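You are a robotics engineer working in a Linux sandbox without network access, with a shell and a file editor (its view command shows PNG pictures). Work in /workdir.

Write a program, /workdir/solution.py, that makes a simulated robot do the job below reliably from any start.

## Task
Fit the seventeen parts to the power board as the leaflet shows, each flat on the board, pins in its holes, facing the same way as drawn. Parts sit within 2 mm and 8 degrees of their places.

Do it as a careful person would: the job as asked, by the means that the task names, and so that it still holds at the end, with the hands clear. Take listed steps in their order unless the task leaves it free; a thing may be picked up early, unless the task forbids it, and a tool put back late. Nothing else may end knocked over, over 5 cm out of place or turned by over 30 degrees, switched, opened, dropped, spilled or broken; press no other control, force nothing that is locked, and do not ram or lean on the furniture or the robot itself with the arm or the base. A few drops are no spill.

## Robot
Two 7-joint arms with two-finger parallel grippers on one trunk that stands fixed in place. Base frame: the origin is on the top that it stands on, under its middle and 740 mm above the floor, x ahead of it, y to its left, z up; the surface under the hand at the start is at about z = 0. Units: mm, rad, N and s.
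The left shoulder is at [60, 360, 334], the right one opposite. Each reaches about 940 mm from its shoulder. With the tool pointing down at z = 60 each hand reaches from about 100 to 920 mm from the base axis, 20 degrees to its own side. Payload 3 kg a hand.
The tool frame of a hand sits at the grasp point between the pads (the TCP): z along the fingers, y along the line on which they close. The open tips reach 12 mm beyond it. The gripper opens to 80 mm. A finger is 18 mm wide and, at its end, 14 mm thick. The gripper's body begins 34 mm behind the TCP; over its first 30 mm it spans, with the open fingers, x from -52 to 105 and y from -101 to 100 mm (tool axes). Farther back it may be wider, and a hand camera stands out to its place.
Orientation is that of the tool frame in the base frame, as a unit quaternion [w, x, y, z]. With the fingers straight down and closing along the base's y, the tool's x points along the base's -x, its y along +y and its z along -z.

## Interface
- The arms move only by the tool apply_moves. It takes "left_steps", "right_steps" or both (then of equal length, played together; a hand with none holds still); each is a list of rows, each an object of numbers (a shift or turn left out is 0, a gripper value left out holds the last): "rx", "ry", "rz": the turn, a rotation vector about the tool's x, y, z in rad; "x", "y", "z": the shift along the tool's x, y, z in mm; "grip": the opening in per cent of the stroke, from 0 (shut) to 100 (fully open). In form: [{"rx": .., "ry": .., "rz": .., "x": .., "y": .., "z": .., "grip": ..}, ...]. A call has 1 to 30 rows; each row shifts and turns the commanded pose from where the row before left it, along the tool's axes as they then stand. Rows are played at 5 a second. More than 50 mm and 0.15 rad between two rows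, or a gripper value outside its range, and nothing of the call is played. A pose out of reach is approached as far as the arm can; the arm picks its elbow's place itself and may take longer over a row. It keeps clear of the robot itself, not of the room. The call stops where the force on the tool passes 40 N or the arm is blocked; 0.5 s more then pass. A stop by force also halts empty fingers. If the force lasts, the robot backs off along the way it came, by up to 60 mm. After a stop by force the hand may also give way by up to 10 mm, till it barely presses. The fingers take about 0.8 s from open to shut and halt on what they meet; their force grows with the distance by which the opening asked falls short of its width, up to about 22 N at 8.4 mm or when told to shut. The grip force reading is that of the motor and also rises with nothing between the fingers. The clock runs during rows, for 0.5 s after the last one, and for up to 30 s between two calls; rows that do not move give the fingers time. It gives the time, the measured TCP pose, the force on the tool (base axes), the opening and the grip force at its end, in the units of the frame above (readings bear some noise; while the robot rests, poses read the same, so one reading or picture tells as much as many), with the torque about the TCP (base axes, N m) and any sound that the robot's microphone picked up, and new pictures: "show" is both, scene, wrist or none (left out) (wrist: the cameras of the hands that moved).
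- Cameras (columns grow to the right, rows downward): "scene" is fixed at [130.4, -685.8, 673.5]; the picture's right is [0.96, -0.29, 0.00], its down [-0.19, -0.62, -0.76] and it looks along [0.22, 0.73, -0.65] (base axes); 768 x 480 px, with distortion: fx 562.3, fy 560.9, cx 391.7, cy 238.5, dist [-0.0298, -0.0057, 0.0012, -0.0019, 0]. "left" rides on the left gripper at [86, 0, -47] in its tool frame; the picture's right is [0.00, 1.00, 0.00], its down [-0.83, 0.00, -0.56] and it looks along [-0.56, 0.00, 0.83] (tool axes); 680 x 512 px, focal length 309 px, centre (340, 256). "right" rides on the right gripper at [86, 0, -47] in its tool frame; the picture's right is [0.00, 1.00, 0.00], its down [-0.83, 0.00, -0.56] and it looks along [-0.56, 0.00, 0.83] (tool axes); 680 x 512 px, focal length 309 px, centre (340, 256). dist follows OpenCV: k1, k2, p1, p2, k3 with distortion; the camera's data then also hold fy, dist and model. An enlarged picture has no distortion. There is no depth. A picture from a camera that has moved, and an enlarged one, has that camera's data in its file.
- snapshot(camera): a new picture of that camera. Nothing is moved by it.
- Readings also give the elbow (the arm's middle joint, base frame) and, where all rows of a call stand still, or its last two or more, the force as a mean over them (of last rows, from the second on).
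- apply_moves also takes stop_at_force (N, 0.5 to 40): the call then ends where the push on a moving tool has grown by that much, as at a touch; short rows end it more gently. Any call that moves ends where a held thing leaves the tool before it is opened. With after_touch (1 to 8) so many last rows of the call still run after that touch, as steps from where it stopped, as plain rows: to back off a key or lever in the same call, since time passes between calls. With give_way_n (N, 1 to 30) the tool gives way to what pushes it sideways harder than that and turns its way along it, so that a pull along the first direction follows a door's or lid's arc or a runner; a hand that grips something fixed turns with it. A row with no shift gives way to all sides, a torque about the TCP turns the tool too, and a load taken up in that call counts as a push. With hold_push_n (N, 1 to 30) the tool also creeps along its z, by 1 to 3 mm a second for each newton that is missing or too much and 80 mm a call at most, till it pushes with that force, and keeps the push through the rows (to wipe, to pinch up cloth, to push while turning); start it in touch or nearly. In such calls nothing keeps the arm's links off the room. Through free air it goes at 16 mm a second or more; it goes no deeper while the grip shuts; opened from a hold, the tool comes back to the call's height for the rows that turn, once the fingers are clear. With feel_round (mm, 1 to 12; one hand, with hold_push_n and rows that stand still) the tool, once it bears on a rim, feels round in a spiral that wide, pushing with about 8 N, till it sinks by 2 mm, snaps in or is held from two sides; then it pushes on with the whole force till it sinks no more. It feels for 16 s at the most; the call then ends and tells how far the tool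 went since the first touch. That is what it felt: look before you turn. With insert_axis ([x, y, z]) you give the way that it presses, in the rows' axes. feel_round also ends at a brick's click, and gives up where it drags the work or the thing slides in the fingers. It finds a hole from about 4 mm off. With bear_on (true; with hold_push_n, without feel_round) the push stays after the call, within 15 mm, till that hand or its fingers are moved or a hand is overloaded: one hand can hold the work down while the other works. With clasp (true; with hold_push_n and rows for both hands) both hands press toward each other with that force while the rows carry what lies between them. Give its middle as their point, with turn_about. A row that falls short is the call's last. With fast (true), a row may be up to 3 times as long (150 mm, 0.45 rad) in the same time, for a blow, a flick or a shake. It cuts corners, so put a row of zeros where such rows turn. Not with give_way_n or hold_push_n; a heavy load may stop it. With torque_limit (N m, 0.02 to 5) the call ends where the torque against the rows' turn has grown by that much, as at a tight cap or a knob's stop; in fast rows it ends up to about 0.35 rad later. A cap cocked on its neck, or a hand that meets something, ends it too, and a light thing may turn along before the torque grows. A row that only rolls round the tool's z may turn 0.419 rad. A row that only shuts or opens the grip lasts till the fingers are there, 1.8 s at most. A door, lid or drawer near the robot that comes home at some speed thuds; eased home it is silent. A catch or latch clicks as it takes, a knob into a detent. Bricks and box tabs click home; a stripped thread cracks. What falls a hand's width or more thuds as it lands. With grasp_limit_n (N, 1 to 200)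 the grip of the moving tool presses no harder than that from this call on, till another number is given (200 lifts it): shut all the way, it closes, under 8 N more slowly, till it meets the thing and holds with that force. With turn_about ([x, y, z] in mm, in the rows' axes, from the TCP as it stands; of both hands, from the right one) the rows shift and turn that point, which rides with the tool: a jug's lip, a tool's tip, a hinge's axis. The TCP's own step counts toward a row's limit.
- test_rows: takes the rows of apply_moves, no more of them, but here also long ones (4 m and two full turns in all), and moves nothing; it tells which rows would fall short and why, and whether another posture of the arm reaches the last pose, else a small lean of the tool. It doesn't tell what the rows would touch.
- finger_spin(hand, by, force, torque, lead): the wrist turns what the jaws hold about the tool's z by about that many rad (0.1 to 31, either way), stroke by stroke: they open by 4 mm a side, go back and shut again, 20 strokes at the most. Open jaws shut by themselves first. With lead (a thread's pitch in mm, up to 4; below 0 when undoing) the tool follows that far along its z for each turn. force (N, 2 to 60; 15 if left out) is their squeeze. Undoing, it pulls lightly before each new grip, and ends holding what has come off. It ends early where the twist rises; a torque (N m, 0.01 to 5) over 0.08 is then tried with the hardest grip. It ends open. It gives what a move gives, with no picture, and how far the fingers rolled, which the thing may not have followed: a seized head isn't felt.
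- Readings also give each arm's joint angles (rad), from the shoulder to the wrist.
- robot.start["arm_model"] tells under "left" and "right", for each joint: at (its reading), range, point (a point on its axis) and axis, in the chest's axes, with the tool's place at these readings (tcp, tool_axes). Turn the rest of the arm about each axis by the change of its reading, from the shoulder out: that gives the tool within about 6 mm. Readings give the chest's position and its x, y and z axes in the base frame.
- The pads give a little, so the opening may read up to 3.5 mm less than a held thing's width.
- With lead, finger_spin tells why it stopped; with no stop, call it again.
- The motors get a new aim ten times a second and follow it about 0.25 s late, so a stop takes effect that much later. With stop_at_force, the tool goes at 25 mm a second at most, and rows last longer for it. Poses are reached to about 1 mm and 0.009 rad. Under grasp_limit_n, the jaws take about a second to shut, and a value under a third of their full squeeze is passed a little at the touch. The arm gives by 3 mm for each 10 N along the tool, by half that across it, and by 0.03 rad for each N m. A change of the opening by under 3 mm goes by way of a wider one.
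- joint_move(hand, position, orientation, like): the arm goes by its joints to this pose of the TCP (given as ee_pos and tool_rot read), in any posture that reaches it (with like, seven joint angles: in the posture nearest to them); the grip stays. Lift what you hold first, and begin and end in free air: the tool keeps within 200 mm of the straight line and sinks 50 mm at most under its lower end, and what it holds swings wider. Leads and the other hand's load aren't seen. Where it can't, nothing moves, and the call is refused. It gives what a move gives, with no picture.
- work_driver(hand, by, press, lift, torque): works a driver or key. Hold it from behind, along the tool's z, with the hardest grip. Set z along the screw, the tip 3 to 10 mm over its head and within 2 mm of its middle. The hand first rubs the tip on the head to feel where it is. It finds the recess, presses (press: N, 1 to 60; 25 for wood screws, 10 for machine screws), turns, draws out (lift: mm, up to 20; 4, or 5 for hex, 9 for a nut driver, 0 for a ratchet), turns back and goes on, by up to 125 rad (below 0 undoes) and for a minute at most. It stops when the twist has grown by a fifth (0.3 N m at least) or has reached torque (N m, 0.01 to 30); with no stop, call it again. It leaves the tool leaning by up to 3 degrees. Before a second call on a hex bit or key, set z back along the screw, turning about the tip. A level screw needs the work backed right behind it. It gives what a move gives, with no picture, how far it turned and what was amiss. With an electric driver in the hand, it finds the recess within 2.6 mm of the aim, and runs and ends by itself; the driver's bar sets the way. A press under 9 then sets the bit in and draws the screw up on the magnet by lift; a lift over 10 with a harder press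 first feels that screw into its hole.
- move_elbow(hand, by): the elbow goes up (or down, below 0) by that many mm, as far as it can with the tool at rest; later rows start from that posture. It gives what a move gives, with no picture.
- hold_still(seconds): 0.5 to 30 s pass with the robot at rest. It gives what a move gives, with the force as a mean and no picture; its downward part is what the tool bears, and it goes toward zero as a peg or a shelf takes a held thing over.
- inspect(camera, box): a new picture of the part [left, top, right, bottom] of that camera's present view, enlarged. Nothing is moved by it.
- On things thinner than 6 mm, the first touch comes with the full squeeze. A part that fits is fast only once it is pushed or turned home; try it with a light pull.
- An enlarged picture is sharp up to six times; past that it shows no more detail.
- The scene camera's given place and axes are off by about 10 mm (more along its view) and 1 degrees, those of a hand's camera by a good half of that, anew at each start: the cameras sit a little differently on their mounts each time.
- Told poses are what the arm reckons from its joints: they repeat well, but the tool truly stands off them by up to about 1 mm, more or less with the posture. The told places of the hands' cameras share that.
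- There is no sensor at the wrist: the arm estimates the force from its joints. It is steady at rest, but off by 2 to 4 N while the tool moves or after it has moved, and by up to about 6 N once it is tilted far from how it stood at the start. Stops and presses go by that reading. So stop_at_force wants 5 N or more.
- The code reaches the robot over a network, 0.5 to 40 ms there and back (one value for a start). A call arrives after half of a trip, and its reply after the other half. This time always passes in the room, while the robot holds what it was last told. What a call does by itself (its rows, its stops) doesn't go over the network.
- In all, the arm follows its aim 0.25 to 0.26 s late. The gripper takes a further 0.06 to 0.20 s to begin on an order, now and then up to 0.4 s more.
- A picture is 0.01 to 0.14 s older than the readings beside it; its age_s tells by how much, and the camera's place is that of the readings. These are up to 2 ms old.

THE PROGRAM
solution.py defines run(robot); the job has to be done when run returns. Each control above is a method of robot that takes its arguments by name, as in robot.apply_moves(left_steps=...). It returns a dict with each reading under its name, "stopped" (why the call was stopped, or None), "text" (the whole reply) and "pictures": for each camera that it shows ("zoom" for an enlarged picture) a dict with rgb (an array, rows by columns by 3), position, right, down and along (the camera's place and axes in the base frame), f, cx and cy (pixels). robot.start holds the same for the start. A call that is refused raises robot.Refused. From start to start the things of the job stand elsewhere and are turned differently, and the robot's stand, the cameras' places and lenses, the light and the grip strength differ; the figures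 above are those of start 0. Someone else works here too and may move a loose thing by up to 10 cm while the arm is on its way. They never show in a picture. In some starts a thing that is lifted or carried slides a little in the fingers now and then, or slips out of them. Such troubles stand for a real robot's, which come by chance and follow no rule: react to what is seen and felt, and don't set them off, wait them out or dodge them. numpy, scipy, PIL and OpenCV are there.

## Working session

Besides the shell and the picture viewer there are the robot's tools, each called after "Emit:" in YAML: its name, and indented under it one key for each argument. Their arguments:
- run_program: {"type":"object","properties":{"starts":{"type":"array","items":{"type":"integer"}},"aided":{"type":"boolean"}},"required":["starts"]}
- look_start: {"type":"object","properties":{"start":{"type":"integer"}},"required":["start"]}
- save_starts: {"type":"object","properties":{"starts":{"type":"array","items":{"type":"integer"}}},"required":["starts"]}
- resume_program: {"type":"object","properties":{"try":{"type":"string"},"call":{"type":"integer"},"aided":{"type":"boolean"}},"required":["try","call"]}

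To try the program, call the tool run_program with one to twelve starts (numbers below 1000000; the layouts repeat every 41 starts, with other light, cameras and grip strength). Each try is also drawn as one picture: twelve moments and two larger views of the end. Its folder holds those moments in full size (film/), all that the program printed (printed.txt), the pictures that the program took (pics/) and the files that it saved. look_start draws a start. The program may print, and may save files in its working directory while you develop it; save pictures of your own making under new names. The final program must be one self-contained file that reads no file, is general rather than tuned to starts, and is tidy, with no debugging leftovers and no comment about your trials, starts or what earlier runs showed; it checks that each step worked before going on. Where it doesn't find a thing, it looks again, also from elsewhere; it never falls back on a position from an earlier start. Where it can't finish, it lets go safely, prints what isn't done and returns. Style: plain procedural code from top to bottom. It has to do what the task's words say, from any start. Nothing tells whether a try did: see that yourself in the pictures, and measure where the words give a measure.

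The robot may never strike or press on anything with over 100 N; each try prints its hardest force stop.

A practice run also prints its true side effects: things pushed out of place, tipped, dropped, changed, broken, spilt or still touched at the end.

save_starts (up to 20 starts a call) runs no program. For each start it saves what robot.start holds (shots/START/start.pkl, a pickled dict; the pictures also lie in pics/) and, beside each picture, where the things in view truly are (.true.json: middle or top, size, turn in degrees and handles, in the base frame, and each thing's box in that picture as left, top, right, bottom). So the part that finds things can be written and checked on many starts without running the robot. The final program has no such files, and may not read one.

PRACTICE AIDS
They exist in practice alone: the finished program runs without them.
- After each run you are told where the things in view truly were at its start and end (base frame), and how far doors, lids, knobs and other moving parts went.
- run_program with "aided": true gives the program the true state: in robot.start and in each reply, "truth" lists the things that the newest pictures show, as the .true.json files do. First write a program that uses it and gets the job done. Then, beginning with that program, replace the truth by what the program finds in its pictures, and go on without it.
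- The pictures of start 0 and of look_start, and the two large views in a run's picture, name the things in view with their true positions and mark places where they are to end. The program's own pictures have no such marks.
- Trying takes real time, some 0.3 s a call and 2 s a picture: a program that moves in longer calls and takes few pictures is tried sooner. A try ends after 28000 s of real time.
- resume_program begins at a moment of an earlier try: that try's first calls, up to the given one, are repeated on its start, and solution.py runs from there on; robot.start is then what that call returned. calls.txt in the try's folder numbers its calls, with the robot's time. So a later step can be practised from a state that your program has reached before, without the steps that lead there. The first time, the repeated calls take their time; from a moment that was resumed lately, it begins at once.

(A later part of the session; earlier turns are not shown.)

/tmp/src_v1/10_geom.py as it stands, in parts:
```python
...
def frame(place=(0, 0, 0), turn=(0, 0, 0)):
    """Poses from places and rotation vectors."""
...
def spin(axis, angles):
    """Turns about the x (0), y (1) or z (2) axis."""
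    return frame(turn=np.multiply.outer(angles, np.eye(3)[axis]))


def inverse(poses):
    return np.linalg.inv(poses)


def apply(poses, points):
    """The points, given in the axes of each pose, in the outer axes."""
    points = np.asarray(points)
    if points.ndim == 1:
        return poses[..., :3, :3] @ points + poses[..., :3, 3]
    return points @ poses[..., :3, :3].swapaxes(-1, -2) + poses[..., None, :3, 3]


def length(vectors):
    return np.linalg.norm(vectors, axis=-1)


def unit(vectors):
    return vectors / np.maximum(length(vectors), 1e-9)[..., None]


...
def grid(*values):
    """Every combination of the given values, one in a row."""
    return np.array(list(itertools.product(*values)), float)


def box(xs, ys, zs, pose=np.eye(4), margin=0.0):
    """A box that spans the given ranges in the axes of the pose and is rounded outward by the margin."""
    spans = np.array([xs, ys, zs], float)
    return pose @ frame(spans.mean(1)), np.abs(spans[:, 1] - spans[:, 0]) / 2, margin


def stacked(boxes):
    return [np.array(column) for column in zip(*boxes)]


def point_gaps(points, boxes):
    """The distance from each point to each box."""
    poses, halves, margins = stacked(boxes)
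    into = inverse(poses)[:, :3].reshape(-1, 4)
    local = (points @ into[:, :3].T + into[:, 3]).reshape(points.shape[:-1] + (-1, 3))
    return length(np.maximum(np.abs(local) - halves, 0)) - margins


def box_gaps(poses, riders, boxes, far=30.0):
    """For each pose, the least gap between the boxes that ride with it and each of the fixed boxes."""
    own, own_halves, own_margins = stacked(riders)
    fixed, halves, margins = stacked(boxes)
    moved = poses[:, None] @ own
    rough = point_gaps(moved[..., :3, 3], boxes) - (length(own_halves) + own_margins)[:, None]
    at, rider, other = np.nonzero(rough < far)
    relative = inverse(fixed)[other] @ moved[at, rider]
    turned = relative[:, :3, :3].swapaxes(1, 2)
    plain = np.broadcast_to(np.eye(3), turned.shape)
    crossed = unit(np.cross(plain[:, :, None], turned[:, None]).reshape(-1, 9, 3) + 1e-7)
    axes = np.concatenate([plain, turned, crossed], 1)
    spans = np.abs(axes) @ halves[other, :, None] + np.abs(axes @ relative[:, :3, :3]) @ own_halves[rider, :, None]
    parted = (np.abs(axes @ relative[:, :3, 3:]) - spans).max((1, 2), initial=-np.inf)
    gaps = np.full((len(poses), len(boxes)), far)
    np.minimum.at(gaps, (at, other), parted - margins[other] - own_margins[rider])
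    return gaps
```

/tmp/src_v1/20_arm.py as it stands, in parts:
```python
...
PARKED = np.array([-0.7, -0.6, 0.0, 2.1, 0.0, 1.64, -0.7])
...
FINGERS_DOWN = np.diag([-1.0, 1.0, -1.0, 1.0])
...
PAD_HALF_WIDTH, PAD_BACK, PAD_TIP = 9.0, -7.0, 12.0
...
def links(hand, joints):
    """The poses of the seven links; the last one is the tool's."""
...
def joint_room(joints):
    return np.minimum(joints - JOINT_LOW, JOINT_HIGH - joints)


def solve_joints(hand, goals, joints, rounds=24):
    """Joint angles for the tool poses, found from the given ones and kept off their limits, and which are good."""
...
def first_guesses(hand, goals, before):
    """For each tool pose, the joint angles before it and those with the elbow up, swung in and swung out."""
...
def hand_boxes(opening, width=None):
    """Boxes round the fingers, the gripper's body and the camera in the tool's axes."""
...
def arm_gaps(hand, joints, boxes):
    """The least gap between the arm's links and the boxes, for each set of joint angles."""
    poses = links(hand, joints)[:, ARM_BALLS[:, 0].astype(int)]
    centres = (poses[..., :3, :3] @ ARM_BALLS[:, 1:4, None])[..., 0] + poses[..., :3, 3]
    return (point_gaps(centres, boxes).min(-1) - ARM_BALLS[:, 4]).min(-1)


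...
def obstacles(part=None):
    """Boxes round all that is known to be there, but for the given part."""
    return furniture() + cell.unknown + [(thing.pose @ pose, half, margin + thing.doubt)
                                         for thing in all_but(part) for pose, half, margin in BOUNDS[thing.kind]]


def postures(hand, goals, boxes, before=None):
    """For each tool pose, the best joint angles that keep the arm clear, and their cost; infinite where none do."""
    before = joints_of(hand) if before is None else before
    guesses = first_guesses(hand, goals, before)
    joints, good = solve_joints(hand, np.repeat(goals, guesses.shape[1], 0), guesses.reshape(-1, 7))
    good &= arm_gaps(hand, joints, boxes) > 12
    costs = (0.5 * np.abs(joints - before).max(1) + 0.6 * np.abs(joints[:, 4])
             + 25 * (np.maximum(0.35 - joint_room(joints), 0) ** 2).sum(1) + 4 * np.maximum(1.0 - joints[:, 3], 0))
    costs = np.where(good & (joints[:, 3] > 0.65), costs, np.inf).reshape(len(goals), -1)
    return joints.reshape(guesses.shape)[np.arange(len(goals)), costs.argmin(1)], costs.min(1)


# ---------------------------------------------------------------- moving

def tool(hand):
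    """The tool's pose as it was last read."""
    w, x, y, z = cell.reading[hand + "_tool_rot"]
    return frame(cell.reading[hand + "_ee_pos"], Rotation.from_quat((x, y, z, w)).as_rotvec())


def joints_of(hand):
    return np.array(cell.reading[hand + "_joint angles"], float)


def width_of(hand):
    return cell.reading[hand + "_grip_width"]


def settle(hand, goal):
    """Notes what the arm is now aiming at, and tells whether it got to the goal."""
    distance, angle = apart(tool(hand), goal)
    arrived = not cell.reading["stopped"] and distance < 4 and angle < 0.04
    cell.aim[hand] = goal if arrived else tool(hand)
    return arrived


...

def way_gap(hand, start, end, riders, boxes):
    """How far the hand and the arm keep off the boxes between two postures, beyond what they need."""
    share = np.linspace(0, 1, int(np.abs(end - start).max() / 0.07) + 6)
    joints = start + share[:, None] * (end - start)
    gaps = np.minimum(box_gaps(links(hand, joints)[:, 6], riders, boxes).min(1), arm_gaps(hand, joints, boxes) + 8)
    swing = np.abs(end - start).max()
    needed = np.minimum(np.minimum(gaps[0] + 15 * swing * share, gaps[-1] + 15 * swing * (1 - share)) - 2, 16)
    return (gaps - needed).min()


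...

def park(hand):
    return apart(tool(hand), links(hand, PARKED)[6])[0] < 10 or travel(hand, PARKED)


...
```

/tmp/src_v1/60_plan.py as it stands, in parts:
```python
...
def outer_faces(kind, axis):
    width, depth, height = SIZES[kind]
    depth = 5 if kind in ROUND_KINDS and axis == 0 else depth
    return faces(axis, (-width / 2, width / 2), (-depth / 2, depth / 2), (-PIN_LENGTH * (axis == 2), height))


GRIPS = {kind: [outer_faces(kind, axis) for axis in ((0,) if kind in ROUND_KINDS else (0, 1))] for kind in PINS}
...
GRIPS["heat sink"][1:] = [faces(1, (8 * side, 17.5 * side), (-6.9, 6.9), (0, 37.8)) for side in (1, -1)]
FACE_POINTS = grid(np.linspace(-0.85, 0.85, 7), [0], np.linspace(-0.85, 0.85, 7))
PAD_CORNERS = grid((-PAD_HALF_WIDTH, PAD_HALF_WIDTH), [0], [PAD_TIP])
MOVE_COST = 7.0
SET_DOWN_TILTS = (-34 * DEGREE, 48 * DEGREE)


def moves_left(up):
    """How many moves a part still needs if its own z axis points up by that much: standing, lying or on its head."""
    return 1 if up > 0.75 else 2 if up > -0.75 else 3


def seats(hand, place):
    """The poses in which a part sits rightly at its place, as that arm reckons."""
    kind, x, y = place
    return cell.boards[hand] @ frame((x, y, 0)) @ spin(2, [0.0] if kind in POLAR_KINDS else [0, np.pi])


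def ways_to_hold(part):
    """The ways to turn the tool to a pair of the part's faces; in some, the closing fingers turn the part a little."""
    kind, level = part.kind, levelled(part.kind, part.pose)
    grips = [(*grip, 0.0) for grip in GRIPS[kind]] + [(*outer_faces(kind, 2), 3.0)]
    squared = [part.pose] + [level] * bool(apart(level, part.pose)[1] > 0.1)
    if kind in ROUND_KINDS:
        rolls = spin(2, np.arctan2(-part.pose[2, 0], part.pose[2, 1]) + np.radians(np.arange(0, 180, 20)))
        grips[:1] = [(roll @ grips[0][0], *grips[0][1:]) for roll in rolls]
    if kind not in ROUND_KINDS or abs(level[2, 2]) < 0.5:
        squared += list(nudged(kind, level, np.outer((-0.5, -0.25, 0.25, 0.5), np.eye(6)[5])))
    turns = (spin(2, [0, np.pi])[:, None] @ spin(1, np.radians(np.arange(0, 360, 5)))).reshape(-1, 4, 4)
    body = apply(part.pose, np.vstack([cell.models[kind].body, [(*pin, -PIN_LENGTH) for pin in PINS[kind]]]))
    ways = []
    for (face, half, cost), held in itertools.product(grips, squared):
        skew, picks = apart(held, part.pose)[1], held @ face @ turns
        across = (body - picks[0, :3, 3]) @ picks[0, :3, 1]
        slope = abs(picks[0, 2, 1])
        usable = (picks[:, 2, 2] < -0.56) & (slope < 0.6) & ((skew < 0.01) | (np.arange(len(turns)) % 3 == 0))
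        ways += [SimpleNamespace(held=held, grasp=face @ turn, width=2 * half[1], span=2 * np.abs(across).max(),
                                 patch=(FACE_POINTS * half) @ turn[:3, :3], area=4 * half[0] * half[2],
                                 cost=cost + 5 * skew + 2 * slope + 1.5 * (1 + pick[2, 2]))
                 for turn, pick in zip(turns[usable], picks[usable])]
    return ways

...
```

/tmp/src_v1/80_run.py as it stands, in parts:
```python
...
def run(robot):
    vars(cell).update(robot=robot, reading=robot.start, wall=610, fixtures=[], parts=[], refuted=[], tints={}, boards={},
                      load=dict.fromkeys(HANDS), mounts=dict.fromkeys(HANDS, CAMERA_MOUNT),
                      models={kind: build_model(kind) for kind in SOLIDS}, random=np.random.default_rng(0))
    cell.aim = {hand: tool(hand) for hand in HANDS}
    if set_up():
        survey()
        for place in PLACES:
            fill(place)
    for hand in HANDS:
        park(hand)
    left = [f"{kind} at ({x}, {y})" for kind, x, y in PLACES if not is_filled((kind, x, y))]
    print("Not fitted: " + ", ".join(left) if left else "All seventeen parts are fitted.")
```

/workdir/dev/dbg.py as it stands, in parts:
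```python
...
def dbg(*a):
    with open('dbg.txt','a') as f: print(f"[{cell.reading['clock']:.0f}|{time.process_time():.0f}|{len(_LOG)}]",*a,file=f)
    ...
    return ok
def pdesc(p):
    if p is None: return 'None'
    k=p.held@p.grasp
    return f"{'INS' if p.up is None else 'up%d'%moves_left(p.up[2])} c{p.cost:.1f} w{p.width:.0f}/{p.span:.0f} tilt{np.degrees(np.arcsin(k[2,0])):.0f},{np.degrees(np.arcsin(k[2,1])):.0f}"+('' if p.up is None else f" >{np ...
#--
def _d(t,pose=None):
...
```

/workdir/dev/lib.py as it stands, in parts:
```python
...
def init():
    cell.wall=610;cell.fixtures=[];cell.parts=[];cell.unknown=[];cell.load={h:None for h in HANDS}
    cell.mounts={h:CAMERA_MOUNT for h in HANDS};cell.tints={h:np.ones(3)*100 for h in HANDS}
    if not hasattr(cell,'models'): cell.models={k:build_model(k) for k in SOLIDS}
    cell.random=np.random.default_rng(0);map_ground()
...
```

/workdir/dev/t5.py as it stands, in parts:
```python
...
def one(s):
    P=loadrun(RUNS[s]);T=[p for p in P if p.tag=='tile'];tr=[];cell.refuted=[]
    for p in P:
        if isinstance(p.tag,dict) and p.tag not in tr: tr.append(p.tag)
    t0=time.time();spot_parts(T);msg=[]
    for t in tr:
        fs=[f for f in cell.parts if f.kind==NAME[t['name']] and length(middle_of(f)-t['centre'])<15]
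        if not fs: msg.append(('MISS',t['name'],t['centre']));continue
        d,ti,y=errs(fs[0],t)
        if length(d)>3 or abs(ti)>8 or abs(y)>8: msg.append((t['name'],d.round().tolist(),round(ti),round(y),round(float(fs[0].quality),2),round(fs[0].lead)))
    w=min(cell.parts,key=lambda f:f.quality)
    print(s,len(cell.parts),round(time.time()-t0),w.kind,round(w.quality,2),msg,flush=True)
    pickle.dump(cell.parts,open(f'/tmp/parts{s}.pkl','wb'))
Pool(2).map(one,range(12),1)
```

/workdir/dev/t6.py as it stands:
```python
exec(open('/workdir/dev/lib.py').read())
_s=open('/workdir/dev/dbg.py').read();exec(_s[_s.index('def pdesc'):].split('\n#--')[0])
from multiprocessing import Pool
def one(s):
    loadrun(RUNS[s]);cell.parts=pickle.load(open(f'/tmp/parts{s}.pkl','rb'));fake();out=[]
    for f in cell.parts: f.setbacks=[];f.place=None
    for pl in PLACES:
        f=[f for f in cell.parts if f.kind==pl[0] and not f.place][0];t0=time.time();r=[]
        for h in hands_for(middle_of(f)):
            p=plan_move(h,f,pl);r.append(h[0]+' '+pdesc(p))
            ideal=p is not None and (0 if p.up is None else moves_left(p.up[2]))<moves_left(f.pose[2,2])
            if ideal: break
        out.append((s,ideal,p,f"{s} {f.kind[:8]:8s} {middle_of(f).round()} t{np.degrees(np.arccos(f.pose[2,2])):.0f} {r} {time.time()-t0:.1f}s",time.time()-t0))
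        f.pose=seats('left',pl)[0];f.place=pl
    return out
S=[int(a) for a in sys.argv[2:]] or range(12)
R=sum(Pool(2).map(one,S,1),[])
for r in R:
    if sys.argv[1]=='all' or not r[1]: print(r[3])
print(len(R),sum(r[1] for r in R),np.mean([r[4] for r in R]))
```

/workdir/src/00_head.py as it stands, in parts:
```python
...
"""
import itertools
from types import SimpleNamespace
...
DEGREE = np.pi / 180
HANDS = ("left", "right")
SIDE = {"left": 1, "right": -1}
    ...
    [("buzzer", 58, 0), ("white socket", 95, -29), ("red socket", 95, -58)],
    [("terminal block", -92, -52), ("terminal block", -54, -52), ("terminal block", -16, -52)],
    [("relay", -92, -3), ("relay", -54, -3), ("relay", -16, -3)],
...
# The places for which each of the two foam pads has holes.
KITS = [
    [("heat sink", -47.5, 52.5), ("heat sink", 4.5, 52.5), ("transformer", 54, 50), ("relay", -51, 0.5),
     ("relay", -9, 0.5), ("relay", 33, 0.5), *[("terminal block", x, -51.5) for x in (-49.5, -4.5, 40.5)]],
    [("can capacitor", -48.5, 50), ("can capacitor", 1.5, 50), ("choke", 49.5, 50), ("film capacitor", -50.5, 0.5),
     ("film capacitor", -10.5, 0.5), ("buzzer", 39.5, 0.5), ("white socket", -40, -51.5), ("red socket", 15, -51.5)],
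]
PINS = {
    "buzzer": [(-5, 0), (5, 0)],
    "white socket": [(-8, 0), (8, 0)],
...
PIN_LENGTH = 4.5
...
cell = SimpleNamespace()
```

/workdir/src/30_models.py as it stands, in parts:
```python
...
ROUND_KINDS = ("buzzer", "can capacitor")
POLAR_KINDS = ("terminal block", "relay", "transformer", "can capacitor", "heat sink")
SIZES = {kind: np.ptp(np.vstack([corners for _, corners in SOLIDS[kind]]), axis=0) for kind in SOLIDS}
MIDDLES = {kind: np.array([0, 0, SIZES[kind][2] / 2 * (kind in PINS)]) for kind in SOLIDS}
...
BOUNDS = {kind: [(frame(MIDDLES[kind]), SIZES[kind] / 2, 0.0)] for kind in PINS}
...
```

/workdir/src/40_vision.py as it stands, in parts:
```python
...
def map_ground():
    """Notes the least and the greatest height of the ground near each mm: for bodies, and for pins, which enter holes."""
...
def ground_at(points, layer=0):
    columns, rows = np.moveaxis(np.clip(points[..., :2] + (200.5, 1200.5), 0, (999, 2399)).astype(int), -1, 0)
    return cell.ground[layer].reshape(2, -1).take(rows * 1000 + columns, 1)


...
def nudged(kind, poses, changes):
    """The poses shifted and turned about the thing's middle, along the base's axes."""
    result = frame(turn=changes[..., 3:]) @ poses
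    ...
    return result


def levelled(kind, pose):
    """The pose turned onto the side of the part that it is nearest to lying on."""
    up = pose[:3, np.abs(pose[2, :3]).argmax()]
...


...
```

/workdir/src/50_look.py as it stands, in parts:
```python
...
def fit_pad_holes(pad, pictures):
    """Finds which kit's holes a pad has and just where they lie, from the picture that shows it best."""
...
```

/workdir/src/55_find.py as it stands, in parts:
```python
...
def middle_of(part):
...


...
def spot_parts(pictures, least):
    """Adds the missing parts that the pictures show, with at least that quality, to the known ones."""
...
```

View /tmp/m.png

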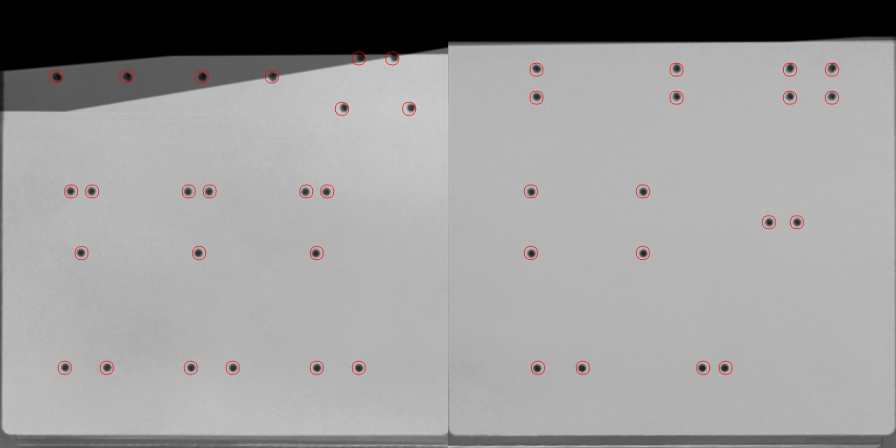

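```bash
cd /workdir; python3 - <<'E'
def sub(f,a,b):
    s=open(f).read(); assert s.count(a)>=1,(f,a); open(f,'w').write(s.replace(a,b,1))
s=open('src/00_head.py').read();a=s.index('KITS = [');b=s.index('PINS = {')
s=s[:a]+'''KITS = [
    [("heat sink", -47.1, 52.4), ("heat sink", 4.9, 52.4), ("transformer", 54.8, 50.4), ("relay", -51.2, 0.4),
     ("relay", -9.2, 0.4), ("relay", 32.8, 0.4), *[("terminal block", x, -51.6) for x in (-49.3, -4.3, 40.7)]],
    [("can capacitor", -48.4, 50.4), ("can capacitor", 1.6, 50.4), ("choke", 49.6, 50.4), ("buzzer", 39.6, 0.4),
     ("film capacitor", -50.4, 0.4), ("film capacitor", -10.4, 0.4), ("white socket", -40.3, -51.6),
     ("red socket", 14.7, -51.6)],
]
'''+s[b:]
s=s.replace('''("terminal block", -54, -52), ("terminal block", -16, -52)''','''("terminal block", -16, -52), ("terminal block", -54, -52)''')
open('src/00_head.py','w').write(s)

s=open('src/20_arm.py').read()
a=s.index('def postures');b=s.index('# ---------------------------------------------------------------- moving')
s=s[:a]+'''def postures(hand, goals, boxes, before=None):
    """For each tool pose, the best joint angles that keep the arm clear, and their cost; infinite where none do."""
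    before = joints_of(hand) if before is None else before
    guesses = first_guesses(hand, goals, before)
    joints, good = solve_joints(hand, np.repeat(goals, guesses.shape[1], 0), guesses.reshape(-1, 7))
    good &= (arm_gaps(hand, joints, boxes) > 12) & (joints[:, 3] > 0.65)
    costs = (0.5 * np.abs(joints - before).max(1) + 0.6 * np.abs(joints[:, 4]) + 4 * np.maximum(1.0 - joints[:, 3], 0)
             + 25 * (np.maximum(0.35 - joint_room(joints), 0) ** 2).sum(1)
             + 3 * np.maximum(np.abs(joints[:, [0, 2]]) - 1.5, 0).sum(1))
    costs = np.where(good, costs, np.inf).reshape(len(goals), -1)
    for pose in cell.barred[hand]:
        distance, angle = apart(goals, pose)
        costs += 12 * np.exp(-(distance / 60) ** 2 - (angle / 0.6) ** 2)[:, None]
    other_foot = length(apply(goals, (0, 0, -60))[:, :2] - (60, -360 * SIDE[hand]))
    costs += np.maximum(270 - other_foot, 0)[:, None] / 8
    return joints.reshape(guesses.shape)[np.arange(len(goals)), costs.argmin(1)], costs.min(1)


'''+s[b:]
a=s.index('def way_gap');b=s.index('def park')
s=s[:a]+'''def is_clear(hand, start, end):
    """Whether the arm, the hand and what it holds keep off everything on the straight way between two postures."""
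    load = cell.load[hand]
    boxes, riders = obstacles(load), hand_boxes(width_of(hand))
    if load is not None:
        riders += [(load.in_hand @ pose, half, 4.0) for pose, half, _ in BOUNDS[load.kind]]
    swing = np.abs(end - start).max()
    share = np.linspace(0, 1, int(swing / 0.07) + 6)
    joints = start + share[:, None] * (end - start)
    gaps = np.minimum(box_gaps(links(hand, joints)[:, 6], riders, boxes).min(1), arm_gaps(hand, joints, boxes) + 8)
    needed = np.minimum(gaps[0] + 15 * swing * share, gaps[-1] + 15 * swing * (1 - share)) - 2
    return np.all(gaps > np.minimum(needed, 16))


def low_way(hand, end):
    """Postures a short way apart, in which the tool keeps near the straight line and no higher than it needs to."""
    start = joints_of(hand)
    first, last = links(hand, [start, end])[:, 6, :3, 3]
    share = np.linspace(0, 1, int(max(length(last - first) / 75, np.abs(end - start).max() / 0.6)) + 2)[:, None]
    joints, line = start + share * (end - start), first + share * (last - first)
    for rise, bulge in itertools.product((0, 25, 50, 90, 150), (0, 0.5, 1)):
        goals = links(hand, joints)[:, 6]
        goals[:, :3, 3] = line + (goals[:, :3, 3] - line) * (bulge, bulge, 0) + (0, 0, rise)
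        way, good = solve_joints(hand, goals, joints, 4)
        way = [start, *way, end] if rise else list(way)
        if good.all() and all(is_clear(hand, *leg) for leg in zip(way, way[1:])):
            return way[1:]
    return None


def find_way(hand, end):
    """Postures to pass, so that the hand and what it holds get to the end without touching anything."""
    start = joints_of(hand)
    ends = np.array([start, end] * 2)
    raised = frame([(0, 0, 70)] * 2 + [(0, 0, 200)] * 2) @ links(hand, ends)[:, 6]
    lifted, good = solve_joints(hand, raised, ends)
    headings = [np.clip(posture[0] + 0.6 * posture[2], -1.2, 0.9) for posture in (start, end)] + [0.0]
    high = [np.r_[heading, -0.45, 0, 2.15, 0, 1.45, roll] for heading in headings for roll in (start[6], end[6])]
    nodes = [start, end, *lifted[good], *high]
    routes = [(0, *via, 1) for count in range(5) for via in itertools.permutations(range(2, len(nodes)), count)]
    times = np.abs(np.array(nodes)[:, None] - nodes).max(2) + 0.5
    clear = {}
    for route in sorted(routes, key=lambda route: sum(times[leg] for leg in zip(route, route[1:]))):
        legs = list(zip(route, route[1:]))
        for leg in legs:
            if leg not in clear and all(clear.get(other, True) for other in legs):
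                clear[leg] = is_clear(hand, nodes[leg[0]], nodes[leg[1]])
        if all(clear.get(leg) for leg in legs):
            return [nodes[index] for index in route[1:]]
    return None


def swing_to(hand, end):
    """Goes straight to a posture by the joints, in stages where the tool would stray far from a straight line."""
    share = np.linspace(0, 1, 9)[:, None]
    joints = joints_of(hand) + share * (end - joints_of(hand))
    poses = links(hand, joints)[:, 6]
    path = poses[:, :3, 3]
    strays = length(path - path[0] - share * (path[-1] - path[0])).max() > 160
    if not strays and path[:, 2].min() > min(path[0, 2], path[-1, 2]) - 35:
        x, y, z, w = Rotation.from_matrix(poses[-1, :3, :3]).as_quat().tolist()
        try:
            cell.reading = cell.robot.joint_move(hand=hand, position=path[-1].tolist(), orientation=[w, x, y, z],
                                                 like=end.tolist())
            return settle(hand, poses[-1])
        except cell.robot.Refused:
            if np.abs(end - joints[0]).max() < 0.7:
                return False
    return swing_to(hand, joints[4]) and swing_to(hand, end)


def travel(hand, end):
    """Takes the arm to a posture through free air, low and slowly if it holds a part; tells whether it got there."""
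    way = cell.load[hand] and low_way(hand, end) or find_way(hand, end)
    if way and all(swing_to(hand, posture) for posture in way):
        return True
    if not cell.reading["stopped"]:
        cell.barred[hand].append(links(hand, end)[6])
    return False


'''+s[b:]
open('src/20_arm.py','w').write(s)

s=open('src/60_plan.py').read()
a=s.index('FACE_POINTS =')
s=s[:a]+'''FACE_POINTS = grid(np.linspace(-0.85, 0.85, 7), [0], np.linspace(-0.85, 0.85, 7))
PAD_CORNERS = grid((-PAD_HALF_WIDTH, PAD_HALF_WIDTH), [0], [PAD_TIP])
STEADY_KINDS = ("buzzer", "choke", "transformer")
MOVE_COST = 7.0
SET_DOWN_TILTS = (-34 * DEGREE, 48 * DEGREE)


def moves_left(up):
    """How many moves a part may still need if its own z axis points up by that much: standing, lying or on its head."""
    return 1 if up > 0.75 else 2 if up > -0.75 else 3


def seat_of(hand, place):
    """The pose in which a part sits rightly at its place, as that arm reckons."""
    return cell.boards[hand].pose @ frame((*place[1:], 0))


def board_targets(hand, place):
    """The seats at a place on the board: two for a part that looks the same after a half turn."""
    return [SimpleNamespace(plate=cell.boards[hand], seat=seat_of(hand, place) @ turn, cost=0.0)
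            for turn in spin(2, [0.0] if place[0] in POLAR_KINDS else [0, np.pi])]


def way_out(pose):
    """The most upward direction in which the fingers slide off what is between them."""
    return unit(np.eye(3)[2] - pose[2, 1] * pose[:3, 1])


def crowding(poses, opening, width, boxes):
    """A cost for how near the hand comes to the boxes in each pose; infinite where it would touch."""
    riders = hand_boxes(opening, width)
    fingers, body = box_gaps(poses, riders[:6], boxes, 4.0), box_gaps(poses, riders[6:], boxes, 9.0)
    costs = 0.06 * ((4 - fingers) ** 2).sum(1) + 0.025 * ((9 - body) ** 2).sum(1)
    return np.where((fingers.min(1) > 0.3) & (body.min(1) > 1.5), costs, np.inf)


def setback_costs(part, poses):
    """A cost for tool poses like those in which work on the part has already failed."""
    costs = np.zeros(len(poses))
    for distance, angle in (apart(poses, failed) for failed in part.setbacks):
        costs += 3 * np.exp(-(angle / 0.4) ** 2 - (distance / 30) ** 2)
    return costs


def onward_costs(kind, stands, place, boxes):
    """What it costs to take a part that stands in each of these poses from above, and on to its place."""
    costs = []
    for turn, hand in itertools.product(range(4), HANDS):
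        grasp = frame((0, 0, SIZES[kind][2] + 3), (0, 0, turn * np.pi / 2)) @ FINGERS_DOWN
        width = SIZES[kind][1 - turn % 2]
        goals = np.array([*stands, *([target.seat for target in board_targets(hand, place)] if place else [])]) @ grasp
        own = crowding(goals, width + 5, width, boxes) + 0.5 * postures(hand, goals, boxes, PARKED)[1]
        costs.append(own[:len(stands)] + (min(own[len(stands):].min(), 10) if place else 0))
    return np.min(costs, 0)


def foam_targets(part, place, boxes):
    """The free seats in which the part's pins fit holes of the foam, each with the cost of going on from there."""
    pins, targets = cell.models[part.kind].tips * (1, 1, 0), []
    for pad in cell.fixtures[1:3]:
        for one, two in itertools.permutations(pad.holes, 2):
            if abs(length(two - one) - length(pins[1] - pins[0])) < 1.1:
                yaw = np.arctan2(*(two - one)[1::-1]) - np.arctan2(*(pins[1] - pins[0])[1::-1])
                pose = frame((one + two) / 2, (0, 0, yaw)) @ frame(-(pins[0] + pins[1]) / 2)
                misfit = length(apply(pose, pins)[:, None] - pad.holes).min(1).max()
                free = box_gaps((pad.pose @ pose @ frame((0, 0, 6)))[None], BOUNDS[part.kind], boxes).min() > 4
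                if misfit < 0.55 and free:
                    targets.append(SimpleNamespace(plate=pad, seat=pad.pose @ pose, cost=MOVE_COST + 10 * misfit ** 2))
    onward = onward_costs(part.kind, [target.seat for target in targets], place, boxes) if targets else []
    for target, cost in zip(targets, onward):
        target.cost += max(cost - 1.5, 0)
    return [target for target in targets if target.cost < np.inf]


def ways_to_hold(part):
    """The ways to turn the tool to a pair of the part's faces; in some, the closing fingers turn the part a little."""
    kind, level = part.kind, levelled(part.kind, part.pose)
    grips = [(*grip, 0.0) for grip in GRIPS[kind]] + [(*outer_faces(kind, 2), 3.0)]
    squared = [part.pose] + [level] * bool(apart(level, part.pose)[1] > 0.1)
    if kind in ROUND_KINDS:
        rolls = spin(2, np.arctan2(-part.pose[2, 0], part.pose[2, 1]) + np.radians(np.arange(0, 180, 20)))
        grips[:1] = [(roll @ grips[0][0], *grips[0][1:]) for roll in rolls]
    if kind not in ROUND_KINDS or abs(level[2, 2]) < 0.5:
        squared += list(nudged(kind, level, np.outer((-0.5, -0.25, 0.25, 0.5), np.eye(6)[5])))
    turns = (spin(2, [0, np.pi])[:, None] @ spin(1, np.radians(np.arange(0, 360, 3.75)))).reshape(-1, 4, 4)
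    body = apply(part.pose, np.vstack([cell.models[kind].body, cell.models[kind].tips]))
    ways = []
    for (face, half, cost), held in itertools.product(grips, squared):
        skew, picks = apart(held, part.pose)[1], held @ face @ turns
        across = (body - picks[0, :3, 3]) @ picks[0, :3, 1]
        slope = abs(picks[0, 2, 1])
        fine = skew < 0.01 and slope < 0.3 and abs(level[2, 2]) < 0.5
        usable = (picks[:, 2, 2] < -0.42) & (slope < 0.6) & (np.arange(len(turns)) % (1 if fine else 3) == 0)
        ways += [SimpleNamespace(held=held, grasp=face @ turn, width=2 * half[1], span=2 * np.abs(across).max(),
                                 patch=(FACE_POINTS * half) @ turn[:3, :3], area=4 * half[0] * half[2], holds=None,
                                 cost=cost + 5 * skew + 2 * slope + 1.5 * (1 + pick[2, 2]))
                 for turn, pick in zip(turns[usable], picks[usable])]
    return ways


def holds_of(part, way, boxes):
    """The grasps, slid over the faces, that hold well and stay clear: their poses, costs and offsets from the middle."""
    if way.holds is None:
        pick = way.held @ way.grasp
        shifts, out = grid(np.arange(-12, 12.1, 2), [0], np.arange(-28, 7, 2)), way_out(pick)
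        tips = apply(pick, PAD_CORNERS)[:, 2].min() - abs(pick[2, 1]) * (way.span / 2 + 17) + shifts @ pick[2, :3]
        rises = np.maximum(ground_at(middle_of(part))[0] + 1.5 - tips, 0) / out[2]
        shifts = (shifts + np.outer(rises, out @ pick[:3, :3]))[rises < 2]
        patch, grasps = way.patch - shifts[:, None], way.grasp @ frame(shifts)
        along = np.minimum(PAD_TIP - patch[..., 2], patch[..., 2] - PAD_BACK)
        touch = np.clip(np.minimum(PAD_HALF_WIDTH - np.abs(patch[..., 0]), along) / 2.5, 0, 1) + 1e-6
        area = touch.mean(1) * way.area
        levers = apply(way.grasp, touch @ way.patch / touch.sum(1)[:, None]) - MIDDLES[part.kind]
        costs = np.where(area > min(14, 0.2 * way.area), 30 / area + 0.03 * length(levers), np.inf)
        for height in (40, 0, 18):
            usable = np.isfinite(costs)
            own = crowding(frame(out * height) @ way.held @ grasps[usable], way.span + 4.5, way.width, boxes)
            costs[usable] += np.where(np.isfinite(own) & (height > 0), 0, own)
        way.holds = [values[np.isfinite(costs)] for values in (grasps, costs, levers)]
    return way.holds


def leaned(kind, grasps, leans):
    """The tool poses, in a seat's axes, that put the pins in while the part still leans about the closing line."""
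    tips = frame((0, 0, -PIN_LENGTH))
    turns = tips @ frame(turn=grasps[..., :3, 1] * np.asarray(leans)[..., None]) @ inverse(tips)
    turns[..., 2, 3] -= apply(turns, cell.models[kind].body)[..., 2].min(-1)
    return turns @ grasps


def leans_for(kind, grasp):
    """The leans with which a part that is held so may go into holes, so that the tool tilts less, and their costs."""
    tilt = np.arctan2(grasp[2, 0], -grasp[2, 2])
    leans = -np.sign(tilt) * np.radians(np.arange(0, 16, 3) if abs(tilt) > 24 * DEGREE else [0])
    gapes = np.abs(np.sin(leans)) * (grasp[1::-1, 1] ** 2 @ SIZES[kind][:2]) / 2
    costs = 2.5 * np.abs(tilt + leans) + 3 * abs(grasp[2, 1]) + 0.8 * gapes + 0.6 * gapes ** 2
    usable = (gapes < 1.55) & (np.abs(tilt + leans - 8 * DEGREE) < 55 * DEGREE) & (abs(grasp[2, 1]) < 0.3)
    return leans[usable], costs[usable]


def end_in_holes(hand, part, way, boxes, targets):
    """The best plan that ends with the part's pins in the holes of one of the targets."""
    (grasps, costs, levers), (leans, lean_costs) = holds_of(part, way, boxes), leans_for(part.kind, way.grasp)
    if not len(grasps) or not targets:
        return None
    local = leaned(part.kind, way.grasp, leans) @ inverse(way.grasp) @ grasps[:, None]
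    goals = np.array([target.seat for target in targets])[:, None, None] @ local
    joints, efforts = postures(hand, goals[:, costs.argmin(), len(leans) // 2], boxes, way.joints)
    efforts = 0.5 * efforts + setback_costs(part, goals[:, costs.argmin(), 0]) + [target.cost for target in targets]
    efforts += apart(goals[:, 0, 0], way.held)[0] / 400
    costs = (costs + 0.12 * length(levers[:, :2]))[:, None] + lean_costs
    costs = efforts[:, None, None] + costs + 0.2 * np.maximum(4 - apply(local, PAD_CORNERS)[..., 2].min(-1), 0)
    best = SimpleNamespace(way=way, cost=np.inf)
    for batch in np.split(np.argsort(costs, None)[:np.isfinite(costs).sum()], [20, 100, 300, 700, 1500])[:-1]:
        at = np.unravel_index(batch, costs.shape)
        if len(batch) and costs[at][0] + 0.8 < best.cost:
            totals = costs[at] + crowding(goals[at], way.width + 4, way.width, boxes)
            target, grasp, lean = np.array(at)[:, totals.argmin()]
            if totals.min() < best.cost:
                best = SimpleNamespace(way=way, cost=totals.min(), grasp=grasps[grasp], target=targets[target],
                                       lean=leans[lean], joints=joints[target])
    return best if best.cost < np.inf else None


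def rests_for(kind, grasp):
    """The ways to lay a part that is held so on the foam: which side is up, how the tool tilts, and the cost."""
    rests = []
    tilt = np.arctan2(*-grasp[np.abs(grasp[:3, 1]).argmin() if abs(grasp[2, 1]) > 0.5 else 2, [0, 2]])
    for tilt in (np.arange(4) * np.pi / 2 - tilt + np.pi) % (2 * np.pi) - np.pi:
        ahead, across, down = (grasp @ spin(1, -tilt))[:3, :3].T
        base, breadth, height = np.abs([ahead, across, down]) ** 2 @ SIZES[kind]
        standing = down[2] < -0.5
        lean = abs(tilt - np.clip(tilt, *SET_DOWN_TILTS)) / (0.25 if standing else np.arctan2(base, height))
        cost = MOVE_COST * moves_left(-down[2]) + 6 * lean ** 2 + (3 if standing else 0.3 * height / min(base, breadth))
        if lean < 0.7 and (kind in STEADY_KINDS or not standing):
            rests.append(SimpleNamespace(up=-down, tilt=np.clip(tilt, *SET_DOWN_TILTS), cost=cost))
    return rests


def release_poses(kind, grasps, tilt):
    """The tool poses that lay a part down at the origin, and how far it then still has to sink."""
    poses = np.tile(FINGERS_DOWN @ spin(1, tilt), (len(grasps), 1, 1))
    parts = poses @ inverse(grasps)
    bottoms = apply(parts, np.vstack([cell.models[kind].body, cell.models[kind].tips]))[..., 2].min(1)
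    lowest = np.minimum(bottoms, apply(poses[0], PAD_CORNERS)[:, 2].min() - 1.0)
    poses[:, :3, 3] = -np.c_[apply(parts, MIDDLES[kind])[:, :2], lowest]
    return poses, bottoms - lowest


def end_on_foam(hand, part, way, boxes, rest):
    """The best plan that ends with the part resting so on the foam; its spot is chosen later."""
    grasps, costs, _ = holds_of(part, way, boxes)
    if not len(grasps):
        return None
    releases, sinks = release_poses(part.kind, grasps, rest.tilt)
    costs = costs + np.where(sinks < 4, 0.25 * sinks + 0.08 * sinks ** 2, np.inf)
    plan = SimpleNamespace(way=way, cost=rest.cost + costs.min(), grasp=grasps[costs.argmin()], target=None, rest=rest,
                           release=releases[costs.argmin()])
    return plan if plan.cost < np.inf else None


def find_spot(hand, part, plan, boxes):
    """Puts the plan's release on the foam where the part can well be picked up again; tells whether there is room."""
    lying, width = plan.release @ inverse(plan.grasp), plan.way.width
    onward = lying[:3, 2 if abs(lying[2, 2]) < 0.5 else 1]
    again = frame((0, 0, 17), (0, 0, np.arctan2(onward[1], onward[0]))) @ FINGERS_DOWN
    again, flatter = again @ spin(1, np.radians((45, 57)) * (lying[2, 2] < 0.5))
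    choices = grid(range(-60, 61, 20), range(-60, 61, 20), [0], [0], [0], np.radians(range(0, 360, 30)))
    spots = np.concatenate([pad.pose @ frame(choices[:, :3], choices[:, 3:]) for pad in cell.fixtures[1:3]])
    room = point_gaps(spots[:, :3, 3] + (0, 0, 8), [own for own in boxes if own[0][2, 3] > 15]).min(1)
    room -= length(SIZES[part.kind]) / 2
    shift, turn = apart(spots @ plan.release, plan.way.held @ plan.grasp)
    costs = shift / 300 + 0.3 * turn + np.maximum(45 - room, 0) / 12 + setback_costs(part, spots @ plan.release)
    costs += np.maximum(400 - length(spots[:, :2, 3] - (60, 360 * SIDE[hand])), 0) / 100
    for batch in np.split(np.argsort(costs + 100 * (room < 12))[:(room >= 12).sum()], [150, 400]):
        totals = costs[batch] + sum(crowding(spots[batch] @ pose, plan.way.span + 12, width, boxes)
                                    for pose in (plan.release, again))
        totals += 0.5 * np.minimum(crowding(spots[batch] @ flatter, width + 6, width, boxes), 4)
        chosen = np.argsort(totals)[:min(np.isfinite(totals).sum(), 40)]
        if len(chosen):
            joints, efforts = postures(hand, spots[batch[chosen]] @ plan.release, boxes, plan.way.joints)
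            efforts += np.min([postures(taker, spots[batch[chosen]] @ again, boxes, PARKED)[1] for taker in HANDS], 0)
            best = np.argmin(totals[chosen] + efforts)
            if np.isfinite(efforts[best]):
                plan.release, plan.joints = spots[batch[chosen[best]]] @ plan.release, joints[best]
                return True
    return False


def best_plan(hand, part, place, ways, boxes):
    """The best of the ways with its end: at the place if there is one and that works, else on the foam."""
    ends, plans = [], []
    on_foam = functools.cache(lambda: foam_targets(part, place, boxes))
    for way in ways:
        least = way.cost + leans_for(part.kind, way.grasp)[1].min(initial=np.inf)
        # A standing buzzer's turn shows only by its pins, and the camera sees those only from low down.
        if least < np.inf and (part.kind != "buzzer" or way.held[2, 2] < 0.75 or way.grasp[2, 0] < -0.33):
            ends += [(least, way, "board")] * bool(place) + [(least + MOVE_COST, way, "holes")]
        ends += [(way.cost + rest.cost, way, rest) for rest in rests_for(part.kind, way.grasp)]
    for least, way, end in sorted(ends, key=lambda end: end[0]) + [(np.inf, None, None)]:
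        while plans and plans[0].cost < least + 2.0:
            best = plans.pop(0)
            if best.target or find_spot(hand, part, best, boxes):
                return best
        if end in ("board", "holes"):
            plan = end_in_holes(hand, part, way, boxes, board_targets(hand, place) if end == "board" else on_foam())
        else:
            plan = end and end_on_foam(hand, part, way, boxes, end)
        if plan:
            plan.cost += way.cost
            plans = sorted(plans + [plan], key=lambda plan: plan.cost)
    return None


def plan_move(hand, part, place):
    """The best next move of a loose part with that hand."""
    boxes, ways = obstacles(part), ways_to_hold(part)
    picks = np.array([frame((0, 0, 8)) @ way.held @ way.grasp for way in ways])
    joints, efforts = postures(hand, picks, boxes)
    for way, own, cost in zip(ways, joints, 0.5 * efforts + setback_costs(part, picks)):
        way.joints, way.cost = own, way.cost + cost
    return best_plan(hand, part, place, [way for way in ways if way.cost < np.inf], boxes)


def plan_end(hand, place):
    """The best end for the move of the part that the hand holds, as it really sits in the fingers."""
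    part = cell.load[hand]
    grasp, width = inverse(part.in_hand), width_of(hand) + 0.5
    way = SimpleNamespace(held=part.pose, grasp=grasp, width=width, span=width, cost=0.0, joints=joints_of(hand),
                          holds=(grasp[None], np.zeros(1), np.zeros((1, 3))))
    return best_plan(hand, part, place, [way], [(pose, half, margin - 0.6) for pose, half, margin in obstacles(part)])


'''
open('src/60_plan.py','w').write(s)
sub('src/00_head.py','import itertools','import functools\nimport itertools')
sub('src/80_run.py','load=dict.fromkeys(HANDS),','barred={hand: [] for hand in HANDS}, load=dict.fromkeys(HANDS),')
sub('dev/lib.py','cell.wall=610;','cell.wall=610;cell.barred={h:[] for h in HANDS};cell.refuted=[];')
s=open('dev/dbg.py').read();a=s.index('def pdesc');b=s.index('#--\n')
s=s[:a]+'''def pdesc(p):
    if p is None: return 'None'
    k=p.way.held@p.grasp;t=np.degrees(np.arctan2(p.grasp[2,0],-p.grasp[2,2]))
    return f"{p.target.plate.kind.upper() if p.target else 'lay%d'%moves_left(p.rest.up[2])} c{p.cost:.1f} w{p.way.width:.0f}/{p.way.span:.0f} t{np.degrees(np.arcsin(k[2,0])):.0f},{np.degrees(np.arcsin(k[2,1])):.0f}"+(f">{t+np.degrees(p.lean):.0f} l{np.degrees(p.lean):.0f}" if p.target else f">{np.degrees(p.rest.tilt):.0f}")
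'''+s[b:]
open('dev/dbg.py','w').write(s)
sub('dev/t5.py','spot_parts(T);','[fit_pad_holes(p,T) for p in cell.fixtures[1:3]];map_ground();spot_parts(T,0.06);')
sub('dev/t5.py','pickle.dump(cell.parts,','pickle.dump((cell.fixtures,cell.parts),')
sub('dev/t6.py',"cell.parts=pickle.load(open(f'/tmp/parts{s}.pkl','rb'));","cell.fixtures,cell.parts=pickle.load(open(f'/tmp/parts{s}.pkl','rb'));map_ground();")
sub('dev/t6.py',"(0 if p.up is None else moves_left(p.up[2]))","((p.target.plate.kind=='pad') if p.target else moves_left(p.rest.up[2]))")
sub('dev/t6.py',"seats('left',pl)[0]","seat_of('left',pl)")
E
time python3 dev/t5.py; time python3 dev/t6.py all 1 2
```

```text
0 17 22 terminal block 0.37 [('wide white socket', [-0.0, 1.0, -1.0], 13, 0, 0.63, 21)]
1 17 26 relay 0.32 []
2 17 11 choke 0.37 []
3 17 23 transformer 0.33 [('MISS', 'striped relay', [365.0, 361.0, 11.0])]
5 17 11 relay 0.38 []
4 17 39 heat sink 0.25 [('heat sink', [-1.0, 3.0, 1.0], 1, -1, 0.25, 5), ('striped relay', [-1.0, 3.0, 0.0], 0, 1, 0.4, 56), ('terminal block', [-1.0, 3.0, 1.0], -1, 0, 0.68, 37)]
7 17 13 terminal block 0.21 []
6 17 39 choke 0.19 []
8 17 14 transformer 0.45 []
9 17 21 terminal block 0.2 []
10 17 23 relay 0.26 []
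11 17 20 relay 0.22 [('heat sink', [2.0, -4.0, 1.0], -1, -180, 0.49, 36), ('striped relay', [-0.0, 0.0, 5.0], 179, 180, 0.22, 1), ('terminal block', [-0.0, -1.0, 0.0], 8, 1, 0.51, 18)]
real	2m24.671s
user	4m25.282s
sys	0m1.901s
multiprocessing.pool.RemoteTraceback: 
"""
Traceback (most recent call last):
  File "/workdir/dev/t6.py", line 10, in one
    p=plan_move(h,f,pl);r.append(h[0]+' '+pdesc(p))
  File "/workdir/src/60_plan.py", line 281, in plan_move
    return best_plan(hand, part, place, [way for way in ways if way.cost < np.inf], boxes)
  File "/workdir/src/60_plan.py", line 265, in best_plan
    plan = end_in_holes(hand, part, way, boxes, board_targets(hand, place) if end == "board" else on_foam())
  File "/workdir/src/60_plan.py", line 162, in end_in_holes
    (grasps, costs, levers), (leans, lean_costs) = holds_of(part, way, boxes), leans_for(part.kind, way.grasp)
                                                   ~~~~~~~~^^^^^^^^^^^^^^^^^^
  File "/workdir/src/60_plan.py", line 136, in holds_of
    own = crowding(frame(out * height) @ way.held @ grasps[usable], way.span + 4.5, way.width, boxes)
  File "/workdir/src/60_plan.py", line 51, in crowding
    fingers, body = box_gaps(poses, riders[:6], boxes, 4.0), box_gaps(poses, riders[6:], boxes, 9.0)
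                    ~~~~~~~~^^^^^^^^^^^^^^^^^^^^^^^^^^^^^^^
  File "/workdir/src/10_geom.py", line 76, in box_gaps
    rough = point_gaps(moved[..., :3, 3], boxes) - (length(own_halves) + own_margins)[:, None]
            ~~~~~~~~~~^^^^^^^^^^^^^^^^^^^^^^^^^^
  File "/workdir/src/10_geom.py", line 67, in point_gaps
    local = (points @ into[:, :3].T + into[:, 3]).reshape(points.shape[:-1] + (-1, 3))
ValueError: cannot reshape array of size 0 into shape (0,6,newaxis,3)
"""

The above exception was the direct cause of the following exception:

Traceback (most recent call last):
  File "/workdir/dev/t6.py", line 17, in <module>
    R=sum(Pool(2).map(one,S,1),[])
          ~~~~~~~~~~~^^^^^^^^^
ValueError: cannot reshape array of size 0 into shape (0,6,newaxis,3)

real	0m1.915s
user	0m2.987s
sys	0m0.204s
```

```bash
cd /workdir; python3 - <<'E'
s=open('src/10_geom.py').read();a=s.index('def point_gaps')
s=s[:a]+'''def point_gaps(points, boxes):
    """The distance from each point to each box."""
    poses, halves, margins = stacked(boxes)
    into = inverse(poses)
    beyond = [np.maximum(np.abs(points @ into[:, axis, :3].T + into[:, axis, 3]) - halves[:, axis], 0) for axis in range(3)]
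    return np.sqrt(sum(np.square(beyond))) - margins


def box_gaps(poses, riders, boxes, far=30.0):
    """For each pose, the least gap between the boxes that ride with it and each of the fixed boxes."""
    own, own_halves, own_margins = stacked(riders)
    fixed, halves, margins = stacked(boxes)
    moved = poses[:, None] @ own
    rough = point_gaps(moved[..., :3, 3].reshape(-1, 3), boxes).reshape(len(poses), len(riders), len(boxes))
    at, rider, other = np.nonzero(rough - (length(own_halves) + own_margins)[:, None] < far)
    relative = inverse(fixed)[other] @ moved[at, rider]
    spans = halves[other] + np.einsum("nij,nj->ni", np.abs(relative[:, :3, :3]), own_halves[rider])
    near = (np.abs(relative[:, :3, 3]) - spans).max(1) - margins[other] - own_margins[rider] < far
    at, rider, other, relative = at[near], rider[near], other[near], relative[near]
    turned = relative[:, :3, :3].swapaxes(1, 2)
    plain = np.broadcast_to(np.eye(3), turned.shape)
    crossed = unit(np.cross(plain[:, :, None], turned[:, None]).reshape(-1, 9, 3) + 1e-7)
    axes = np.concatenate([plain, turned, crossed], 1)
    spans = np.abs(axes) @ halves[other, :, None] + np.abs(axes @ relative[:, :3, :3]) @ own_halves[rider, :, None]
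    parted = (np.abs(axes @ relative[:, :3, 3:]) - spans).max((1, 2), initial=-np.inf)
    gaps = np.full((len(poses), len(boxes)), far)
    np.minimum.at(gaps, (at, other), parted - margins[other] - own_margins[rider])
    return gaps


'''
open('src/10_geom.py','w').write(s)
E
time python3 dev/t6.py all 1 2
```

```text
1 buzzer   [ 150. -212.   11.] t2 ['l BOARD c8.8 w17/17 t-21,1>-23 l0'] 0.2s
1 white so [386.  35.   7.] t178 ['r lay2 c18.5 w22/22 t32,-0>-34'] 0.2s
1 red sock [156. -68.   5.] t91 ['l lay2 c15.4 w14/14 t-2,-0>-4', 'r lay2 c17.0 w14/14 t14,0>15'] 0.5s
1 terminal [149. 191.   7.] t87 ['r lay2 c20.6 w23/23 t-21,-1>-19', 'l BOARD c11.1 w23/29 t45,-0>-33 l12'] 0.5s
1 terminal [376. 294.   9.] t180 ['l lay2 c20.1 w23/23 t-11,-0>48'] 0.3s
1 terminal [161. 467.   7.] t89 ['r None', 'l PAD c19.2 w23/23 t48,-0>-41 l0'] 0.5s
1 relay    [360. 331.  13.] t1 ['l BOARD c3.6 w15/16 t12,1>11 l-0'] 0.2s
1 relay    [186. 227.   8.] t91 ['r lay2 c20.1 w29/29 t-23,-0>-22', 'l lay2 c17.8 w29/29 t31,0>30'] 0.8s
1 relay    [360. 232.  13.] t3 ['r BOARD c1.9 w15/16 t-3,-1>-0 l0'] 0.1s
1 choke    [ 386. -223.   17.] t1 ['r BOARD c1.9 w13/16 t0,0>-0 l0'] 0.1s
1 film cap [ 282. -334.    6.] t91 ['l lay2 c18.7 w26/26 t37,1>38', 'r BOARD c9.7 w26/26 t46,-1>-33 l12'] 0.6s
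1 film cap [121.  -8.   6.] t90 ['l lay2 c19.6 w25/25 t-4,0>-4', 'r lay2 c19.7 w25/25 t-4,0>-4'] 1.0s
1 transfor [248. 441.  20.] t0 ['l BOARD c5.0 w25/25 t45,0>45 l-0'] 0.1s
1 can capa [379. -99.  11.] t91 ['l PAD c16.2 w22/22 t-23,0>62 l-6'] 0.4s
1 can capa [ 147. -251.   11.] t90 ['l lay2 c25.8 w22/29 t33,-8>34', 'r lay2 c20.5 w37/37 t44,-0>-34'] 1.2s
1 heat sin [147.  65.   7.] t90 ['r lay2 c20.9 w35/44 t-0,0>0', 'l lay2 c17.4 w35/44 t11,-0>11'] 1.1s
1 heat sin [303. 474.   7.] t90 ['l PAD c14.7 w35/35 t-34,0>53 l-3'] 0.4s
2 buzzer   [ 436. -128.   11.] t1 ['r BOARD c3.7 w17/17 t-23,0>-23 l0'] 0.1s
2 white so [ 365. -246.    5.] t82 ['r BOARD c7.7 w22/22 t45,-1>-29 l9'] 0.5s
2 red sock [ 372. -109.   24.] t2 ['l BOARD c1.6 w10/10 t-2,-0>-0 l0'] 0.1s
2 terminal [196. 438.   6.] t89 ['r None', 'l lay2 c17.9 w23/23 t38,1>38'] 0.3s
2 terminal [221. 141.   7.] t95 ['r lay2 c18.0 w23/29 t-0,-0>0', 'l lay2 c19.0 w23/29 t11,0>11'] 1.3s
2 terminal [240. 288.   9.] t109 ['r PAD c20.3 w23/27 t-22,0>62 l-6'] 0.4s
2 relay    [405. 298.  13.] t1 ['l BOARD c2.6 w29/29 t-1,0>-0 l0'] 0.1s
2 relay    [313. 279.   8.] t90 ['r lay2 c15.3 w29/29 t-15,1>-15', 'l lay2 c15.9 w29/29 t15,1>15'] 0.9s
2 relay    [415. 485.  13.] t1 ['l BOARD c2.3 w15/16 t1,1>-0 l0'] 0.1s
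2 choke    [208.  51.  17.] t1 ['r BOARD c2.3 w23/23 t1,0>-0 l0'] 0.1s
2 film cap [412. 105.   6.] t90 ['l lay2 c18.1 w25/25 t4,0>4', 'r lay2 c18.1 w25/25 t0,-0>0'] 1.5s
2 film cap [247. -34.  15.] t12 ['l BOARD c2.6 w11/11 t0,12>-0 l0'] 0.1s
2 transfor [372. 522.  20.] t0 ['l BOARD c2.3 w35/35 t0,-0>-0 l0'] 0.1s
2 can capa [ 289. -240.   11.] t93 ['l PAD c14.6 w22/22 t-33,0>60 l-0'] 0.7s
2 can capa [ 213. -191.   11.] t92 ['l lay2 c17.6 w22/22 t-25,-0>-26', 'r PAD c16.4 w22/22 t43,-0>-43 l6'] 1.1s
2 heat sin [194. 238.   7.] t90 ['r lay2 c23.2 w42/42 t26,0>26', 'l lay2 c22.1 w42/50 t34,-0>34'] 1.0s
2 heat sin [435. 355.   7.] t90 ['l lay2 c16.5 w35/35 t-4,0>-4', 'r lay2 c18.2 w42/42 t19,-0>19'] 0.7s
34 23 0.5075158722260419
real	0m10.841s
user	0m19.459s
sys	0m0.482s
```

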